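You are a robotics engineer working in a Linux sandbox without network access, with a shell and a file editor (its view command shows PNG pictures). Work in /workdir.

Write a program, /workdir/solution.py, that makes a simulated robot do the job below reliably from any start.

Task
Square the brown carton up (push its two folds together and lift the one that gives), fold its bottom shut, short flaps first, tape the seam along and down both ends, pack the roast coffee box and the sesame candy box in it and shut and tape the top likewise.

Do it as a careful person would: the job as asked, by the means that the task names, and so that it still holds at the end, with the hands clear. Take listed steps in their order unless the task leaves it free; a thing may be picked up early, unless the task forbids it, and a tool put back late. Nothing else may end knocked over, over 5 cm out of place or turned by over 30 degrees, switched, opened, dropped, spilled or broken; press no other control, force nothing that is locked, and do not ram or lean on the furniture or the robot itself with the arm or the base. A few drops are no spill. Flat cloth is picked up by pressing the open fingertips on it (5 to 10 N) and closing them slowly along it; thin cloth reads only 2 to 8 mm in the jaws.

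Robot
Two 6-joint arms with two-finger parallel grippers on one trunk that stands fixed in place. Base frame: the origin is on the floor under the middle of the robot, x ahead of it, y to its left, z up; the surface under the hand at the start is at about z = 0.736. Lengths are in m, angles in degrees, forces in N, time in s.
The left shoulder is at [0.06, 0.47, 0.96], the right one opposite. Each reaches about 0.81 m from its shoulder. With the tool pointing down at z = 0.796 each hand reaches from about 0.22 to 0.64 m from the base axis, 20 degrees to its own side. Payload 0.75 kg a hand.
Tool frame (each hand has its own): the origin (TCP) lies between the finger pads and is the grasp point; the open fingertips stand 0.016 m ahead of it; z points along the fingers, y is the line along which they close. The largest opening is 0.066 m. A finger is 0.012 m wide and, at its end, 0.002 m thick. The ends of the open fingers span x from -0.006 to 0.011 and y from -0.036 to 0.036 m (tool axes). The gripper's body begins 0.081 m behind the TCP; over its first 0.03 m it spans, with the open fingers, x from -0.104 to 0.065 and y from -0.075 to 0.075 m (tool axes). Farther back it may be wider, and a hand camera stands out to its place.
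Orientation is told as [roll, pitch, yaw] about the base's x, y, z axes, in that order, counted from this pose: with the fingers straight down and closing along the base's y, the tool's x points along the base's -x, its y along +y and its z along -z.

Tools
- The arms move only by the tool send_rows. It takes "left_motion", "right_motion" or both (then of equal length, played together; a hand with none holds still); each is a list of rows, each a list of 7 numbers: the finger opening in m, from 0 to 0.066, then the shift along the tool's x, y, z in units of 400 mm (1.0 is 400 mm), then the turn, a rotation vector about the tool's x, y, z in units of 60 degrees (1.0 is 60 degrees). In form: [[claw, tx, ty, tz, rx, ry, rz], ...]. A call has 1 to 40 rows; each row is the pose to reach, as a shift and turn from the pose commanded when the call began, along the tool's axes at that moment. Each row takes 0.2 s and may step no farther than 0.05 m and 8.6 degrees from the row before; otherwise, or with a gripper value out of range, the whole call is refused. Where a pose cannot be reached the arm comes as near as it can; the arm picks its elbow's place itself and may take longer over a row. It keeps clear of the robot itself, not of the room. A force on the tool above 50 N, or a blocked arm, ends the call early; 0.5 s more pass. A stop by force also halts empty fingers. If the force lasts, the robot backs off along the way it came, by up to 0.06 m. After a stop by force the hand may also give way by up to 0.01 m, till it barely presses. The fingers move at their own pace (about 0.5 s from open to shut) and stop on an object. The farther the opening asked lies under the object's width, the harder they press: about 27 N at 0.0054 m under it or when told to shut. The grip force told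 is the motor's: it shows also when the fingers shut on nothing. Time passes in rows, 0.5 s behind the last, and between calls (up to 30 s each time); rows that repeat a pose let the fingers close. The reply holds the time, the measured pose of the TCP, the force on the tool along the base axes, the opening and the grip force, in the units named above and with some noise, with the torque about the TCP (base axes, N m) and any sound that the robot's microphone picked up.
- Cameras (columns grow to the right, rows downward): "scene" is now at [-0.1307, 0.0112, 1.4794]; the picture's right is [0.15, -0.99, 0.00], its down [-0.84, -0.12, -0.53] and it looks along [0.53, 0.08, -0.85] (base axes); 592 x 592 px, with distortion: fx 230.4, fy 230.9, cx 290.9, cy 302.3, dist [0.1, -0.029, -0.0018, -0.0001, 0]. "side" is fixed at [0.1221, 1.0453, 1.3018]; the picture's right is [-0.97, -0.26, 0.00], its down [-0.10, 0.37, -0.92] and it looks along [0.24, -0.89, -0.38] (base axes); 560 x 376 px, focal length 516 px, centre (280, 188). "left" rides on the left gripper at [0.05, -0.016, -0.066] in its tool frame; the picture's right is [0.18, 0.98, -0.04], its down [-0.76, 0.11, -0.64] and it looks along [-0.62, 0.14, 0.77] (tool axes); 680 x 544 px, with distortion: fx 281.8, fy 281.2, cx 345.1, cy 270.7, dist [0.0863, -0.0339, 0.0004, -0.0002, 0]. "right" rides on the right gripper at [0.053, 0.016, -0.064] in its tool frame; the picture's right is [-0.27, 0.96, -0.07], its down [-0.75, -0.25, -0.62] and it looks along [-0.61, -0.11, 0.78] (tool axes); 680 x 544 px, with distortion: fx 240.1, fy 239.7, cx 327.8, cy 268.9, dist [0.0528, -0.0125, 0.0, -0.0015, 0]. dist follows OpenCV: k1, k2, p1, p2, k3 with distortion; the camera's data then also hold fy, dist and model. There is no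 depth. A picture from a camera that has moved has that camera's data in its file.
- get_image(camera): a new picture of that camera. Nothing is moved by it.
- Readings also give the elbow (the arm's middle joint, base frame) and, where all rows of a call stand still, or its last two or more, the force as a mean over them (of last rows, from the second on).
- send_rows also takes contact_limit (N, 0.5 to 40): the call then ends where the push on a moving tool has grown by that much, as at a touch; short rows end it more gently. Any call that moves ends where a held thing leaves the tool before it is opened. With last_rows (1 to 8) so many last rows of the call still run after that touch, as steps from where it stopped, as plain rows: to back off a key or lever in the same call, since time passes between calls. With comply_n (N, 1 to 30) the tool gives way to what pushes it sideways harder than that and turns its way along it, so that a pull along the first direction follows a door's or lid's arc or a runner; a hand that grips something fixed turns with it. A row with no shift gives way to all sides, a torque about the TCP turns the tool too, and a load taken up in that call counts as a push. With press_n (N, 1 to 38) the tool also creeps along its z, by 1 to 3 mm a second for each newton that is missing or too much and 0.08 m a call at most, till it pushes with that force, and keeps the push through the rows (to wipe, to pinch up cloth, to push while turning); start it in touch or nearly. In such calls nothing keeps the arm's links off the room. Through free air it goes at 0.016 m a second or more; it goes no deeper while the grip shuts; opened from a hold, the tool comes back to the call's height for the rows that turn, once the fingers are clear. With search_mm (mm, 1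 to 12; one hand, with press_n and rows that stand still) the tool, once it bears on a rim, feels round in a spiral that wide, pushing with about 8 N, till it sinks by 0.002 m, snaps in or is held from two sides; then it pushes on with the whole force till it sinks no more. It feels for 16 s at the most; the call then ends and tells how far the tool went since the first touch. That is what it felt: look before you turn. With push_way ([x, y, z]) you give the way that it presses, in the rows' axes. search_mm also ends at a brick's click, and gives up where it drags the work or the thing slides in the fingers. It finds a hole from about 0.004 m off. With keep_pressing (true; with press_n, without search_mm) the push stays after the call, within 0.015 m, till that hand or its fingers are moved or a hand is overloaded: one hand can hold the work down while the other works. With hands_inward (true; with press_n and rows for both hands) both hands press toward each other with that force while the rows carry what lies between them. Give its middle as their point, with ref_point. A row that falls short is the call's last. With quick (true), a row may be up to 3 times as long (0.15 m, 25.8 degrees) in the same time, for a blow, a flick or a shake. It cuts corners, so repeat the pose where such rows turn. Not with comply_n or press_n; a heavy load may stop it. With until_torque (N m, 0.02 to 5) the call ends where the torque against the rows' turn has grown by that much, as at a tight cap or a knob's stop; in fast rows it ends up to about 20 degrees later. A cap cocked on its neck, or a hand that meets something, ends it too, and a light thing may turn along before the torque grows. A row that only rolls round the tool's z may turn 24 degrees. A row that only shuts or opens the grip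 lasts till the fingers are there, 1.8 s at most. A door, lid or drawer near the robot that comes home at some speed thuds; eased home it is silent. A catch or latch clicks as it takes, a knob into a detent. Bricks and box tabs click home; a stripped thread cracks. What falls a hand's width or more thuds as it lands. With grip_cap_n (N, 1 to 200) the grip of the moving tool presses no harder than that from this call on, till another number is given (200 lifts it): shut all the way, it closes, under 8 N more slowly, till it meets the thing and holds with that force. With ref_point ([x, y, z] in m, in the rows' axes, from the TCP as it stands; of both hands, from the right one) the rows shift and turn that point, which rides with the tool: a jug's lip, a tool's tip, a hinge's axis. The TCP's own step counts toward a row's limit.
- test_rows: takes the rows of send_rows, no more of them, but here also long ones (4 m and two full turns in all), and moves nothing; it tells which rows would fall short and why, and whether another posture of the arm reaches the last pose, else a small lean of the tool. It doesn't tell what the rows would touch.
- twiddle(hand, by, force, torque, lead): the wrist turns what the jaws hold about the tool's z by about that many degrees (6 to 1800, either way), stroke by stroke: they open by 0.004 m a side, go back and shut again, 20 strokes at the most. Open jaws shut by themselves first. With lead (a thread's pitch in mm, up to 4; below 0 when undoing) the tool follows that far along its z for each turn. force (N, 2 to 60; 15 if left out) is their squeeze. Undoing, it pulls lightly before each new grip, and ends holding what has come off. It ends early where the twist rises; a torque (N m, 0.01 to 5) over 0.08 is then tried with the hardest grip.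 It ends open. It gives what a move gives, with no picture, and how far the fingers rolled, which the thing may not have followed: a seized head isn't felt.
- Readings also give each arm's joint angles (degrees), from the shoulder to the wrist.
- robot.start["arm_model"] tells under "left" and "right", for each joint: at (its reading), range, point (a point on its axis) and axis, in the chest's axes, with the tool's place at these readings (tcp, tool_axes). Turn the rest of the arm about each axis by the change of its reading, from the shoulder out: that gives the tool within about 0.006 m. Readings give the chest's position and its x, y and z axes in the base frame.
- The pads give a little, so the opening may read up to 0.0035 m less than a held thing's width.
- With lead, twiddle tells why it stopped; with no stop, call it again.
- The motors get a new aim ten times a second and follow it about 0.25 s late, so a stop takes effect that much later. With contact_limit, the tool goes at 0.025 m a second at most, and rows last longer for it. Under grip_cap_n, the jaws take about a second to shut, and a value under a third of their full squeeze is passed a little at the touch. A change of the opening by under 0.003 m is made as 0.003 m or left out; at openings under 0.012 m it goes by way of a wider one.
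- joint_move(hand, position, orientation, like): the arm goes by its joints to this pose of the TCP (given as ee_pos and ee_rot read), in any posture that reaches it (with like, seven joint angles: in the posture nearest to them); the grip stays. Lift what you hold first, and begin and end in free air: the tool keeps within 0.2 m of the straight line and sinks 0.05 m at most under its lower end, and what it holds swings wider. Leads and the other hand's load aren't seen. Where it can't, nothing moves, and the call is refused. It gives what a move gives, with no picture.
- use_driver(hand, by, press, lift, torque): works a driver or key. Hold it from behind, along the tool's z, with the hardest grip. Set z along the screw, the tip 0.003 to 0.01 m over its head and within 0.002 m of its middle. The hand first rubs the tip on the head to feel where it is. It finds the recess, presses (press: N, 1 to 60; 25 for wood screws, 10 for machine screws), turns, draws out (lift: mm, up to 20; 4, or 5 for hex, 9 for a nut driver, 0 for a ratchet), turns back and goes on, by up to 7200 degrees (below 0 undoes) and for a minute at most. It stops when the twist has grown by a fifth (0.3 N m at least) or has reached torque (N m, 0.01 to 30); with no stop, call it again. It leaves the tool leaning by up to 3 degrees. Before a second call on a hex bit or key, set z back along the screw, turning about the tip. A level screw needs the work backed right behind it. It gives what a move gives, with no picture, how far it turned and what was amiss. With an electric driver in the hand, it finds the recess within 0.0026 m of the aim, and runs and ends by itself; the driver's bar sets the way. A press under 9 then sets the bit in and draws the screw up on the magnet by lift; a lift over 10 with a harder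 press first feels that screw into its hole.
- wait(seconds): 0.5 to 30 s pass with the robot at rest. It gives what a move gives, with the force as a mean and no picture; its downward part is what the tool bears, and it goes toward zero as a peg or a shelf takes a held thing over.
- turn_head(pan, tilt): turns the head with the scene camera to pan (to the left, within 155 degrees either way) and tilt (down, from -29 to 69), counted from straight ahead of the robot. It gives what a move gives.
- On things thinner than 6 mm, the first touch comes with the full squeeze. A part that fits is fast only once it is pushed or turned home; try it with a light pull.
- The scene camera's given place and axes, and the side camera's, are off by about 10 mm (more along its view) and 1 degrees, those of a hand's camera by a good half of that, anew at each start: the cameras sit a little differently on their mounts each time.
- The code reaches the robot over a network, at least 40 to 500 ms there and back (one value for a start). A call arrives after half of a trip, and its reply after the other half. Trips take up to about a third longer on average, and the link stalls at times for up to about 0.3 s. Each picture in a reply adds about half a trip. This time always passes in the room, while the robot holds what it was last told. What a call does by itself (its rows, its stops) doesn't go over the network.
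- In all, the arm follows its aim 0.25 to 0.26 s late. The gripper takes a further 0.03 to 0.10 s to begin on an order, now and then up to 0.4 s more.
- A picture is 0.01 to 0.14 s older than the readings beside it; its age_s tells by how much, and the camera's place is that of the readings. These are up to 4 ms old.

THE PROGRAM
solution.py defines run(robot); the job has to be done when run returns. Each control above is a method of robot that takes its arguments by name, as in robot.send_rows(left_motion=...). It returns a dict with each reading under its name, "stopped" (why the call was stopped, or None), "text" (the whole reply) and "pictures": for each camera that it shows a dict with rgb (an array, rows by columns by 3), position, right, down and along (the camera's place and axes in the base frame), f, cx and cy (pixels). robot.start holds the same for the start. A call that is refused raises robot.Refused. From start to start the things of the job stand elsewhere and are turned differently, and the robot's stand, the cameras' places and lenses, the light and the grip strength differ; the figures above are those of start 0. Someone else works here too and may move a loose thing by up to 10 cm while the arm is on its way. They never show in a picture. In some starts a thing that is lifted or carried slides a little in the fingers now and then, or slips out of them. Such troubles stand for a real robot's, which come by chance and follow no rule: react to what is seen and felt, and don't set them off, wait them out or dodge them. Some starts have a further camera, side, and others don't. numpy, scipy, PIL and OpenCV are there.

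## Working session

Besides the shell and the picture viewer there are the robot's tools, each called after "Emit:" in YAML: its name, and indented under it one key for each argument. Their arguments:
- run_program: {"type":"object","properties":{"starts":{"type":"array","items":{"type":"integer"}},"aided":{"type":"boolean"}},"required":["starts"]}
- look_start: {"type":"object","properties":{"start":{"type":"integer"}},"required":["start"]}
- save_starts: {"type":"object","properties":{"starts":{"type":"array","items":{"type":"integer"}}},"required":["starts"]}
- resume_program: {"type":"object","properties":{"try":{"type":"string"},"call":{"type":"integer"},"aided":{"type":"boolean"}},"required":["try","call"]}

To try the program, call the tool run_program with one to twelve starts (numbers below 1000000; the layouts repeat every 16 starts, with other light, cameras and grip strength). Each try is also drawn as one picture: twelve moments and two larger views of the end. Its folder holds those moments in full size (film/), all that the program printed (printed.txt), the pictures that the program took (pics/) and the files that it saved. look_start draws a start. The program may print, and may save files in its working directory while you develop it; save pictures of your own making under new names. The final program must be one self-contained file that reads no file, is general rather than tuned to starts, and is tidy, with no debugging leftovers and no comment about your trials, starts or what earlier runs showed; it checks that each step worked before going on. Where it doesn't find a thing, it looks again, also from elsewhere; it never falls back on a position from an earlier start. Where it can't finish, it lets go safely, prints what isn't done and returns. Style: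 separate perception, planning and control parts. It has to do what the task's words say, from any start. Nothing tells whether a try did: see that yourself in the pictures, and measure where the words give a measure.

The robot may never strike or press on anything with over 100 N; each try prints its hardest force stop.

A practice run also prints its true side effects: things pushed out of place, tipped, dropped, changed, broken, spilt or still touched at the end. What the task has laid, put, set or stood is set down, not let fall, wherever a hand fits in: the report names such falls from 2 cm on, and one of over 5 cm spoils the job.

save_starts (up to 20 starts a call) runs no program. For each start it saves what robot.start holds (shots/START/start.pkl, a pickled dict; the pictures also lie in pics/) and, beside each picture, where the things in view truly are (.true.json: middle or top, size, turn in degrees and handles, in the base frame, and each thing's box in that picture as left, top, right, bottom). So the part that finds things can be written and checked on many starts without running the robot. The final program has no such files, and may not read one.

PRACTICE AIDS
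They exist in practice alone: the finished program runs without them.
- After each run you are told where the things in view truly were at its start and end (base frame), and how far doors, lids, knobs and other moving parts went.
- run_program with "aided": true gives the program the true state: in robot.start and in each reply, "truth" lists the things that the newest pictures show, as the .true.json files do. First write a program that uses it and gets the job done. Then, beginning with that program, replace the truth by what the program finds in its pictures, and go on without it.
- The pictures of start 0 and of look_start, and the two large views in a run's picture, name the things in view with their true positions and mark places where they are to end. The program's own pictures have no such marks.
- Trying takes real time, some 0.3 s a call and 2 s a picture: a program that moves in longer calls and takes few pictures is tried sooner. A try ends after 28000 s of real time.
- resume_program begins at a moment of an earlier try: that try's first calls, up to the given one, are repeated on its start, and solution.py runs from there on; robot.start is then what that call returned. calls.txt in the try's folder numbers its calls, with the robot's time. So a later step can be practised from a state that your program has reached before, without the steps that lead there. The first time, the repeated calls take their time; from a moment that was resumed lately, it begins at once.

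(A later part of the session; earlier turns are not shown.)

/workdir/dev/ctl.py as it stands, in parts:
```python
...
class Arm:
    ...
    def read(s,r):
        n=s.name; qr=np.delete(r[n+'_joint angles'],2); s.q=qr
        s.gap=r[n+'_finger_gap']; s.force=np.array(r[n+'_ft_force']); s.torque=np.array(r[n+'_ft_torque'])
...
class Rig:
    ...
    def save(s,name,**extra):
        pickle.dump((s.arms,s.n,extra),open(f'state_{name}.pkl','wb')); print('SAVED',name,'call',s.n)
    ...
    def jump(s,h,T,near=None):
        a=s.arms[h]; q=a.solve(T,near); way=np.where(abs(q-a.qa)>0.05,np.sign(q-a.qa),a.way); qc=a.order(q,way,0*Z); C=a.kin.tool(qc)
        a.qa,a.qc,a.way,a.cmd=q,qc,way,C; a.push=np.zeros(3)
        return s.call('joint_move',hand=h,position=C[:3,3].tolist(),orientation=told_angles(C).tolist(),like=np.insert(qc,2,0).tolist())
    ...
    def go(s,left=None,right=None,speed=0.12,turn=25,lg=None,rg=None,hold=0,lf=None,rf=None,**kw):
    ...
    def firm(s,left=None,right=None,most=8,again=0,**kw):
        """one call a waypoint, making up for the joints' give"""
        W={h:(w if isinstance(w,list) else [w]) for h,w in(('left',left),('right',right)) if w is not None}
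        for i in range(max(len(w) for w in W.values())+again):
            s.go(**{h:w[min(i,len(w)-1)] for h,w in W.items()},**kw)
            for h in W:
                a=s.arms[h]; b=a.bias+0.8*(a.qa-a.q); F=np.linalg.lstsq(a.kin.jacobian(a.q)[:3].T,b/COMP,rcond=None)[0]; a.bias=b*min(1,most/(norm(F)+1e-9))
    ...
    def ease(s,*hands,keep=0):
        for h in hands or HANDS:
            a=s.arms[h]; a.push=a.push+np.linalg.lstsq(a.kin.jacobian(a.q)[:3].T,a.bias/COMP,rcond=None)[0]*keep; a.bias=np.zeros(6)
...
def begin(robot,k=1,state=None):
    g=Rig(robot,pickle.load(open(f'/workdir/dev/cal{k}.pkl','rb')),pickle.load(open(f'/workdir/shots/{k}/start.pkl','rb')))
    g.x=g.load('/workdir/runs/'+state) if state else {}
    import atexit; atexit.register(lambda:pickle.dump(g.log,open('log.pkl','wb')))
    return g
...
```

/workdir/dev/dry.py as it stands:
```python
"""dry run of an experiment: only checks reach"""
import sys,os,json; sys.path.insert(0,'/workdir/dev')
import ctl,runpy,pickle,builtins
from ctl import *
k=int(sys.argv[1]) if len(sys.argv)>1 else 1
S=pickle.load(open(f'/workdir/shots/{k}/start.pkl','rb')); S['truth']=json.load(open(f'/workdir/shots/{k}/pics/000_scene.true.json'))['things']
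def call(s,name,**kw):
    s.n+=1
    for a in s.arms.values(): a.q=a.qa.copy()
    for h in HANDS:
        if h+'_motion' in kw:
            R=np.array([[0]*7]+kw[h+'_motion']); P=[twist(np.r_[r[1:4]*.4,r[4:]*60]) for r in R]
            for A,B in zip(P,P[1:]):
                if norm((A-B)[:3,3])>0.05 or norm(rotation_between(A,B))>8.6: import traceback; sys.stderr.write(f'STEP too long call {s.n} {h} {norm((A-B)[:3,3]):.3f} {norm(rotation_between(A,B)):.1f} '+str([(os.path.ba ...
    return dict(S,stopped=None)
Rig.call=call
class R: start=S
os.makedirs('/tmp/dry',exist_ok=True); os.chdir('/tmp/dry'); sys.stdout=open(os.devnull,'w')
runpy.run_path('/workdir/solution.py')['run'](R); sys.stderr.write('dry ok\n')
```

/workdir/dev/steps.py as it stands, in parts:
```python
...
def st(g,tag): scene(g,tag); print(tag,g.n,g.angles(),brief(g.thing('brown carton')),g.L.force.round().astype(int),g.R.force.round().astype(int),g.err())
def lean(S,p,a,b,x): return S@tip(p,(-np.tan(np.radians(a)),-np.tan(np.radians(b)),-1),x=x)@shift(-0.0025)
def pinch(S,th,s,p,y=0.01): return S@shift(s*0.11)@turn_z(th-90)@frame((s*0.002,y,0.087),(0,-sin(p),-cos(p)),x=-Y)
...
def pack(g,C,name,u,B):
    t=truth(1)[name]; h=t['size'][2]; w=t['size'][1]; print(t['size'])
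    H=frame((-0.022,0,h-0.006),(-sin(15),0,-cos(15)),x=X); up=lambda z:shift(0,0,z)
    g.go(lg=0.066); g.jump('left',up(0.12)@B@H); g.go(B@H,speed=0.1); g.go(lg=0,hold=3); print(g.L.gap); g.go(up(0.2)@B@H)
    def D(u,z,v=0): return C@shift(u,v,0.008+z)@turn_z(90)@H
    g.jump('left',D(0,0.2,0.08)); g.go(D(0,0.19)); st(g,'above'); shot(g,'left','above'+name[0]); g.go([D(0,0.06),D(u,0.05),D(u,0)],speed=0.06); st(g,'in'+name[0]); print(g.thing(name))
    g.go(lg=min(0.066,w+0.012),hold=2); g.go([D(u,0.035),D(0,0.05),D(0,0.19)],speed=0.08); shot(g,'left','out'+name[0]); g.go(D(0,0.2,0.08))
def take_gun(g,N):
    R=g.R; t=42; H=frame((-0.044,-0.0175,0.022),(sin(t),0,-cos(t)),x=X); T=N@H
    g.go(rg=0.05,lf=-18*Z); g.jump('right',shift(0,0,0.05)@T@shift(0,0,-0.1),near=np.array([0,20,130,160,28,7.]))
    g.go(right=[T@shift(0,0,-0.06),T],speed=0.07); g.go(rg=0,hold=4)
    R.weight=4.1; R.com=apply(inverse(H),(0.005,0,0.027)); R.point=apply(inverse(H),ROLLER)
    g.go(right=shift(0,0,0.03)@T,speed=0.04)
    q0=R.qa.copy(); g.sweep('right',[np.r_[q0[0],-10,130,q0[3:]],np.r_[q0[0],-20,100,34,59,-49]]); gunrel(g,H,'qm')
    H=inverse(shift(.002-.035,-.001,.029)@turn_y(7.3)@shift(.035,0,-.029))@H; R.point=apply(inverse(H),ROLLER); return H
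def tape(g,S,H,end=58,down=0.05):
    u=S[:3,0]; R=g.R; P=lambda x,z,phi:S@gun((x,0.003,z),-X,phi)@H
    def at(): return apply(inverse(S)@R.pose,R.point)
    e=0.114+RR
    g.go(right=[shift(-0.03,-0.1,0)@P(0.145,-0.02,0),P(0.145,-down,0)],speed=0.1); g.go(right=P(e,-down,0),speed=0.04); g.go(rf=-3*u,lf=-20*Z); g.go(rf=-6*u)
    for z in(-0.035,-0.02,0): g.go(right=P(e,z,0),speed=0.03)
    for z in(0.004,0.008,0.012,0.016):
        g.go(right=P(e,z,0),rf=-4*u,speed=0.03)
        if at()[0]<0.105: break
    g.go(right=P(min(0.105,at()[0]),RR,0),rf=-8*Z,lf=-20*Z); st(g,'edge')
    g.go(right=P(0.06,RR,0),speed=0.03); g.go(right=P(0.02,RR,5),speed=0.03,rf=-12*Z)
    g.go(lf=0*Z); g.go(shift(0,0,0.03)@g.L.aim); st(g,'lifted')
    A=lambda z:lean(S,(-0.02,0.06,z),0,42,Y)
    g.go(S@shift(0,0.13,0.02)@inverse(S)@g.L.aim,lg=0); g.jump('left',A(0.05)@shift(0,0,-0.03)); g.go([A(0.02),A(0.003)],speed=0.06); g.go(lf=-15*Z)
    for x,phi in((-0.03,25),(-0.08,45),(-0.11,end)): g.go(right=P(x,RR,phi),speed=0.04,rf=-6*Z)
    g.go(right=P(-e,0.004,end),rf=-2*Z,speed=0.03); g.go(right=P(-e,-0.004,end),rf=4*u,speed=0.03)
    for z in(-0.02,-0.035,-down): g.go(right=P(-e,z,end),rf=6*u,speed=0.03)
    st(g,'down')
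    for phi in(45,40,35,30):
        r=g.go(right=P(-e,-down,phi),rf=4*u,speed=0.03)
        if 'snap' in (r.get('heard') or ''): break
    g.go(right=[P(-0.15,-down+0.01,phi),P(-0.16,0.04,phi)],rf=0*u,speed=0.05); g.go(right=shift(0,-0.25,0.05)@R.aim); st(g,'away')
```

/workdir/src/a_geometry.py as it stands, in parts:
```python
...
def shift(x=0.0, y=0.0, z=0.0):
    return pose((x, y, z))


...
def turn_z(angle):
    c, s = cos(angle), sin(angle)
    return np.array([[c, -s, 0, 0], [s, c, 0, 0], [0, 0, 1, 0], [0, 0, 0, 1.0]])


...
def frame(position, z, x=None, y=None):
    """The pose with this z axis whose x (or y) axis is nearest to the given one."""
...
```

View /workdir/view/a.png

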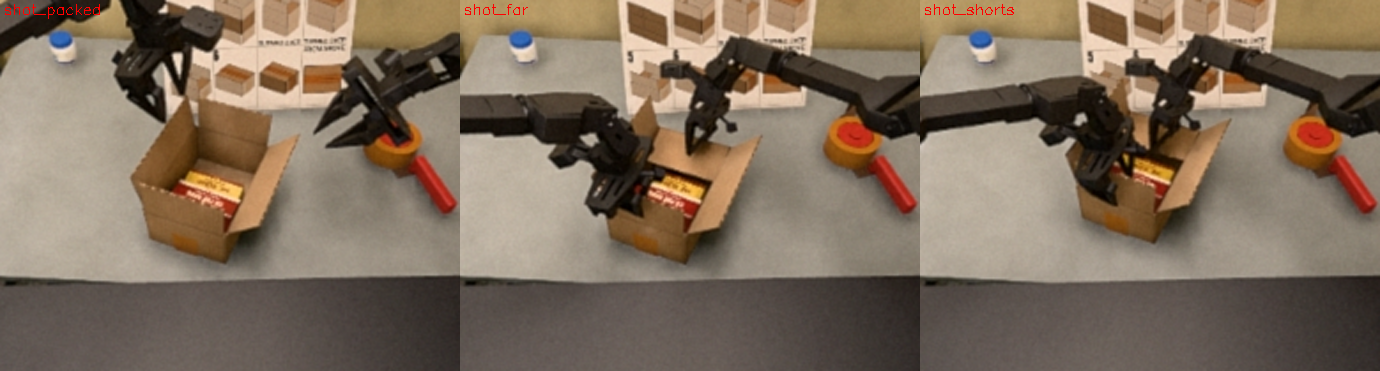

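```bash
cd /workdir
cat >> dev/steps.py <<'E'
def side(S,b,s,L,u=0.06,head=12):
    """right finger's lower side on the right long flap's edge, s from the tip"""
    E=(u,-0.077+0.0765*sin(b)-0.002*cos(b),0.0765*cos(b)+0.002*sin(b))
    return S@shift(*E)@turn_z(head)@frame((0,0,0),(0,sin(L),-cos(L)),y=-X)@shift(-0.008-0.3125*max(s,0),0,s-0.016)
def face(S,b,r,L,u=0.06,head=12):
    E=(u,-0.077+r*sin(b)-0.002*cos(b),r*cos(b)+0.002*sin(b))
    return S@shift(*E)@turn_z(head)@frame((0,0,0),(0,sin(L),-cos(L)),y=-X)@shift(-0.008 if L+b>90 else 0.003,0,-0.016)
def shut(g,S,splayed=False):
    u,v=S[:3,0],S[:3,1]
    def Ls(a,r,v=0.0): return lean(S,(-0.112+0.034+r*sin(a)-0.003*cos(a),v,-0.004+r*cos(a)+0.003*sin(a)),0,12,-Y)
    def Rs(a,r,v=-0.015): return lean(S,(0.112-r*sin(a)+0.003*cos(a),v,-0.004+r*cos(a)+0.003*sin(a)),24,-45+a/4,-Y)@shift(0,-0.026)
    g.go(lf=-10*Z)
    if splayed:
        g.go(rg=0); g.jump('right',shift(0,0,0.06)@face(S,-50,0.14,75)); g.go(right=[face(S,-70,0.1,75),face(S,-55,0.066,75),face(S,-35,0.064,75)],speed=0.08)
        g.firm(g.L.aim,[face(S,b,0.064,75) for b in(-20,-5,8)],speed=0.05,most=5); g.ease(); g.go(right=[face(S,-25,0.07,75),face(S,-20,0.12,65)]); st(g,'unsplayed')
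    g.go(right=shift(0,0,0.06)@Rs(-15,0.055),rg=0.05); g.go(right=Rs(-12,0.055))
    g.firm(right=[Rs(a,0.055-a/9000) for a in(10,30,50,70,88,104)],speed=0.05,again=1); st(g,'far'); g.ease('right',keep=1)
    g.go(lf=0*Z); g.go(lg=0.02,hold=1); g.go(Ls(-10,0.055),lg=0.066,speed=0.05)
    g.firm([Ls(a,0.055-a/12000) for a in(10,30,50,70,90,100)],g.R.aim,speed=0.05); st(g,'shorts')
    W=lean(S,(0,0.015,-0.011),0,16,-Y); g.firm(W,g.R.aim,speed=0.03,again=1); st(g,'centred'); g.ease('right'); g.save('centred',S=S)
    g.go(right=[shift(0,0,0.05)@g.R.aim,lean(S,(0.14,-0.04,0.11),15,-45,-Y)],rf=0*Z,speed=0.08); g.go(right=shift(0,0,0.025)@side(S,0,0.04,100),rg=0); st(g,'taken')
    g.go(right=side(S,0,0.04,100),speed=0.04); g.go(rf=-5*Z+2*v)
    g.firm(W,[side(S,b,s,L) for b,s,L in((12,.036,97),(25,.03,90),(40,.022,80),(55,.012,70))],speed=0.05,most=7); st(g,'long55')
    g.firm(W,[face(S,72,0.068,60),face(S,90,0.06,50)],speed=0.05,most=7,rf=-6*Z); st(g,'long90')
    g.ease(); g.go(rf=-25*Z); st(g,'eased')
    g.go([lean(S,(0,0.02,0.04),0,16,-Y),lean(S,(-0.04,0.04,0.1),-10,22,-Y)],lg=0.04,speed=0.08); g.save('one',S=S)
    def Ll(b,r): return lean(S,(-0.06,0.077+0.004-r*sin(b)+0.002*cos(b)-0.033,r*cos(b)+0.005*sin(b)),-35,0,-X)
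    g.go(shift(0,0,0.05)@Ll(-25,0.06),lg=0.066,turn=35); g.go(Ll(-25,0.06))
    g.firm([Ll(b,0.06) for b in(-2,8,18,30,45)],speed=0.05,most=7); st(g,'second45')
    g.firm([Ll(60,0.055),Ll(75,0.05),Ll(90,0.046)],speed=0.05,most=9); st(g,'second90'); g.ease(); g.go(lf=-28*Z); st(g,'both')
    g.go(rf=0*Z); g.go(right=shift(0,-0.1,0.05)@g.R.aim); st(g,'held')
E
sed -i 's/g.go(rg=0.05,lf=-18\*Z)/g.go(rg=0.05)/; s/g.go(rf=-3\*u,lf=-20\*Z); g.go(rf=-6\*u)/g.go(rf=-6*u)/; s/rf=-8\*Z,lf=-20\*Z); st/rf=-8*Z); st/; s/g.go(lf=-15\*Z)$/g.go(lf=-25*Z)/' dev/steps.py
cat > solution.py <<'E'
import sys; sys.path.insert(0,'/workdir/dev')
from steps import *
def run(robot):
    g=begin(robot,1,'047_start1/state_packed.pkl'); S=shift(0.3835,0.001,zt+0.1025)@turn_z(-24.5)
    T=pinch(S@shift(0,0,-0.0505),90,-1,12); g.go(lg=0.04); g.jump('left',shift(0,0,0.07)@T); g.go(T,speed=0.08); g.go(lg=0,hold=2)
    shut(g,S,True); g.save('held',S=S)
E
python3 dev/dry.py 2>&1 | tail -14; python3 - <<'E'
import sys; sys.path.insert(0,'/workdir/dev')
from steps import *
S=np.eye(4); print(side(S,0,.04,100)[:3],'\n',lean(S,(0.1,0,0),24,-20,-Y)[:3])
E
```

```text
dry ok
[[-0.036 -0.978 -0.205  0.056]
 [ 0.17  -0.208  0.963 -0.059]
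 [-0.985  0.     0.174  0.101]] 
 [[-0.128 -0.914 -0.386  0.106]
 [-0.949  0.     0.316 -0.003]
 [-0.288  0.407 -0.867  0.015]]
```

Emit:
resume_program:
  try: "runs/047_start1"
  call: 274
  aided: true

```text
start 1: the program ran to its end; ended at 495 s after 69 calls; force stops 0; side effects: parcel coffee broken; parcel candy broken; gift carton right top is still touched; gift carton back top is still touched; gift carton front top is still touched; picture: runs/049_start1/film.png
truly, at the start (base frame, m): brown carton middle [0.355, -0.009, 0.745], turned -109.0 degrees; roast coffee box middle [0.574, 0.076, 0.774], turned 138.0 degrees; brown carton inside top [0.313, 0.005, 0.821], turned -109.0 degrees; sesame candy box middle [0.395, 0.201, 0.764], turned 95.0 degrees; brown carton back wall middle [0.307, -0.152, 0.754], turned to 178.0 degrees (shut 90.0, open 0.0); brown carton back top flap middle [0.392, -0.18, 0.754], turned to 0.0 degrees (shut 90.0, open 0.0); brown carton back bottom flap middle [0.223, -0.123, 0.754], turned to 0.0 degrees (shut 90.0, open 0.0); brown carton front top flap middle [0.439, -0.038, 0.745], turned to 0.0 degrees (shut 90.0, open 0.0); brown carton left wall middle [0.366, 0.024, 0.751], turned to 2.0 degrees (shut 90.0, open 0.0); brown carton front bottom flap middle [0.271, 0.019, 0.745], turned to 0.0 degrees (shut 90.0, open 0.0); brown carton left top flap middle [0.447, -0.003, 0.751], turned to 0.0 degrees (shut 90.0, open 0.0); brown carton left bottom flap middle [0.286, 0.051, 0.751], turned to 0.0 degrees (shut 90.0, open 0.0); red tape gun middle [0.488, -0.407, 0.772], turned 14.0 degrees
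truly, at the end (base frame, m): brown carton middle [0.313, -0.119, 0.795], turned 152.0 degrees; roast coffee box middle [0.322, -0.038, 0.78], turned 61.0 degrees; sesame candy box middle [0.372, -0.058, 0.769], turned 64.0 degrees; brown carton back top flap middle [0.387, 0.028, 0.882], turned to -17.3 degrees (shut 90.0, open 0.0); brown carton right top flap middle [0.283, -0.014, 0.835], turned to 100.9 degrees (shut 90.0, open 0.0); brown carton back wall middle [0.381, 0.018, 0.795], turned to 92.3 degrees (shut 90.0, open 0.0); brown carton left top flap middle [0.411, -0.087, 0.843], turned to 88.0 degrees (shut 90.0, open 0.0); brown carton right wall middle [0.249, 0.003, 0.795], turned to 87.7 degrees (shut 90.0, open 0.0); brown carton front top flap middle [0.322, -0.103, 0.879], turned to 28.7 degrees (shut 90.0, open 0.0); brown carton right bottom flap middle [0.283, -0.014, 0.748], turned to 89.7 degrees (shut 90.0, open 0.0); brown carton back bottom flap middle [0.363, -0.015, 0.745], turned to 90.0 degrees (shut 90.0, open 0.0); brown carton left wall middle [0.446, -0.104, 0.795], turned to 87.7 degrees (shut 90.0, open 0.0); brown carton front bottom flap middle [0.331, -0.086, 0.745], turned to 90.0 degrees (shut 90.0, open 0.0); brown carton left bottom flap middle [0.411, -0.087, 0.748], turned to 89.7 degrees (shut 90.0, open 0.0); red tape gun middle [0.491, -0.409, 0.772], turned 13.0 degrees; carton leaflet middle [0.757, -0.111, 0.876], turned -88.0 degrees
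truly, parts that move: brown carton back wall turns from 90 (shut) to 0 (open) degrees: 178 at the start, 92.2 to 178 on the way, 92.3 at the end; brown carton back top flap turns from 90 (shut) to 0 (open) degrees: 0 at the start, -20.3 to 0 on the way, -17.3 at the end; brown carton back bottom flap turns from 90 (shut) to 0 (open) degrees: 0 at the start, 0 to 90.1 on the way, 90 at the end; brown carton front top flap turns from 90 (shut) to 0 (open) degrees: 0 at the start, -42.8 to 90 on the way, 28.7 at the end; brown carton left wall turns from 90 (shut) to 0 (open) degrees: 2 at the start, 2 to 87.8 on the way, 87.7 at the end; brown carton front bottom flap turns from 90 (shut) to 0 (open) degrees: 0 at the start, 0 to 90.1 on the way, 90 at the end; brown carton left top flap turns from 90 (shut) to 0 (open) degrees: 0 at the start, -1.1 to 110.5 on the way, 88 at the end; brown carton left bottom flap turns from 90 (shut) to 0 (open) degrees: 0 at the start, 0 to 89.8 on the way, 89.7 at the end
unsplayed 287 bbf=90 btf=-10 bw=92 fbf=90 ftf=-8 lbf=90 ltf=-1 lw=88 rbf=90 rtf=0 rw=88 ([0.354, -0.069, 0.795], 155.0, 90) [ 4 -4  6] [-1  0 -4] le[ 0  0 -2] re[2 1 1]
far 297 bbf=90 btf=-10 bw=92 fbf=90 ftf=3 lbf=90 ltf=109 lw=88 rbf=90 rtf=0 rw=88 ([0.351, -0.07, 0.795], 154.0, 90) [ 1 -1  6] [-2 -7  6] le[-1  1 -2] re[-2  1 -2]
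shorts 307 bbf=90 btf=-10 bw=92 fbf=90 ftf=1 lbf=90 ltf=110 lw=88 rbf=90 rtf=102 rw=88 ([0.353, -0.07, 0.795], 154.0, 90) [ 1 -2  6] [8 3 0] le[6 3 1] re[-1  0 -4]
centred 310 bbf=90 btf=-10 bw=92 fbf=90 ftf=0 lbf=90 ltf=110 lw=88 rbf=90 rtf=87 rw=88 ([0.348, -0.066, 0.795], 154.0, 90) [-4  6  2] [ 2  0 -1] le[ 1  1 -1] re[-6  3 -3]
SAVED centred call 310
taken 313 bbf=90 btf=-10 bw=92 fbf=90 ftf=-8 lbf=90 ltf=101 lw=88 rbf=90 rtf=85 rw=88 ([0.348, -0.065, 0.795], 155.0, 90) [-4  6  2] [2 1 2] le[2 1 0] re[ 0  1 -2]
long55 320 bbf=90 btf=-10 bw=92 fbf=90 ftf=29 lbf=90 ltf=101 lw=88 rbf=90 rtf=82 rw=88 ([0.348, -0.065, 0.795], 155.0, 90) [1 0 2] [-2  3 14] le[2 0 0] re[-2  9 19]
long90 323 bbf=90 btf=-20 bw=92 fbf=90 ftf=83 lbf=90 ltf=99 lw=88 rbf=90 rtf=89 rw=88 ([0.32, -0.109, 0.795], 154.0, 90) [-1 -4  2] [-2  3  4] le[-16 -15   2] re[-9  6 -7]
eased 325 bbf=90 btf=-20 bw=92 fbf=90 ftf=89 lbf=90 ltf=106 lw=88 rbf=90 rtf=90 rw=88 ([0.32, -0.109, 0.795], 154.0, 90) [-2 -4  1] [1 5 7] le[-16 -15   2] re[-10   4 -15]
SAVED one call 326
second45 334 bbf=90 btf=-9 bw=92 fbf=90 ftf=90 lbf=90 ltf=108 lw=88 rbf=90 rtf=90 rw=88 ([0.32, -0.109, 0.795], 153.0, 90) [-1  7  0] [1 3 7] le[0 0 0] re[ -9   3 -17]
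second90 338 bbf=90 btf=-6 bw=92 fbf=90 ftf=90 lbf=90 ltf=108 lw=88 rbf=90 rtf=90 rw=88 ([0.32, -0.11, 0.795], 153.0, 90) [-3  1 11] [1 2 7] le[ 0 -2  6] re[ -9   3 -17]
both 340 bbf=90 btf=-10 bw=92 fbf=90 ftf=90 lbf=90 ltf=108 lw=88 rbf=90 rtf=90 rw=88 ([0.32, -0.11, 0.795], 153.0, 90) [-2  3 36] [0 4 6] le[2 4 4] re[ -9   3 -17]
held 343 bbf=90 btf=-17 bw=92 fbf=90 ftf=29 lbf=90 ltf=88 lw=88 rbf=90 rtf=101 rw=88 ([0.313, -0.119, 0.795], 152.0, 90) [ 4 -2 21] [0 9 4] le[  2   9 -10] re[-14  18  11]
SAVED held call 343
```

```bash
cd /workdir
python3 - <<'E'
s=open('dev/steps.py').read()
i=s.index('def shut(')
a,b=s[:i],s[i:]
b=b.replace("def Ls(a,r,v=0.0): return lean(S,(-0.112+0.034+r*sin(a)-0.003*cos(a),v,-0.004+r*cos(a)+0.003*sin(a)),0,12,-Y)",
"def Ls(a,r,v=0.008): return lean(S,(-0.112+r*sin(a)-0.003*cos(a),v,-0.004+r*cos(a)+0.003*sin(a)),-min(26,a/2+5),10,-Y)@shift(0,-0.033)")
b=b.replace("W=lean(S,(0,0.015,-0.011),0,16,-Y); g.firm(W,g.R.aim,speed=0.03,again=1)","W=lean(S,(0.048,0.017,-0.008),-24,10,-Y)@shift(0,0.033); g.firm([Ls(98,0.075),W],g.R.aim,speed=0.04,again=1)")
b=b.replace("for a in(10,30,50,70,88,104)","for a in(10,30,50,70,86,99)")
b=b.replace("((12,.036,97),(25,.03,90),(40,.022,80),(55,.012,70))","((10,.035,97),(22,.028,92),(35,.016,85),(48,.002,80))").replace("[face(S,72,0.068,60),face(S,90,0.06,50)]","[face(S,62,0.068,70),face(S,76,0.064,60),face(S,90,0.06,50)]")
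a=a.replace("g.go(lg=0,hold=3); print(g.L.gap)","g.go(lg=0,hold=5,grip_cap_n=10); print(g.L.gap)").replace("g.go(lg=min(0.066,w+0.012),hold=2)","g.go(lg=min(0.066,w+0.012),hold=2); g.go(lg=g.L.grip,grip_cap_n=200)")
open('dev/steps.py','w').write(a+b)
E
cat > solution.py <<'E'
import sys; sys.path.insert(0,'/workdir/dev')
from steps import *
def run(robot):
    g=begin(robot,1,'047_start1/state_splayed.pkl'); C=shift(0.3835,0.001,zt)@turn_z(-24.5); S=shift(0,0,0.1025)@C
    pack(g,C,'sesame candy box',-0.031,shift(0.356,0.47,zt)@turn_z(95))
    pack(g,C,'roast coffee box',0.031,shift(0.499,0.419,zt)@turn_z(138)); st(g,'packed')
    T=pinch(S@shift(0,0,-0.0505),90,-1,12); g.go(lg=0.04); g.jump('left',shift(0,0,0.07)@T); g.go(T,speed=0.08); g.go(lg=0,hold=2); g.save('packed',S=S)
    shut(g,S,True); g.save('held',S=S)
E
python3 dev/dry.py 2>&1 | tail -14
```

```text
dry ok
```

```bash
cd /workdir && cat solution.py
```

```text
import sys; sys.path.insert(0,'/workdir/dev')
from steps import *
def run(robot):
    g=begin(robot,1,'047_start1/state_splayed.pkl'); C=shift(0.3835,0.001,zt)@turn_z(-24.5); S=shift(0,0,0.1025)@C
    pack(g,C,'sesame candy box',-0.031,shift(0.356,0.47,zt)@turn_z(95))
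    pack(g,C,'roast coffee box',0.031,shift(0.499,0.419,zt)@turn_z(138)); st(g,'packed')
    T=pinch(S@shift(0,0,-0.0505),90,-1,12); g.go(lg=0.04); g.jump('left',shift(0,0,0.07)@T); g.go(T,speed=0.08); g.go(lg=0,hold=2); g.save('packed',S=S)
    shut(g,S,True); g.save('held',S=S)
```

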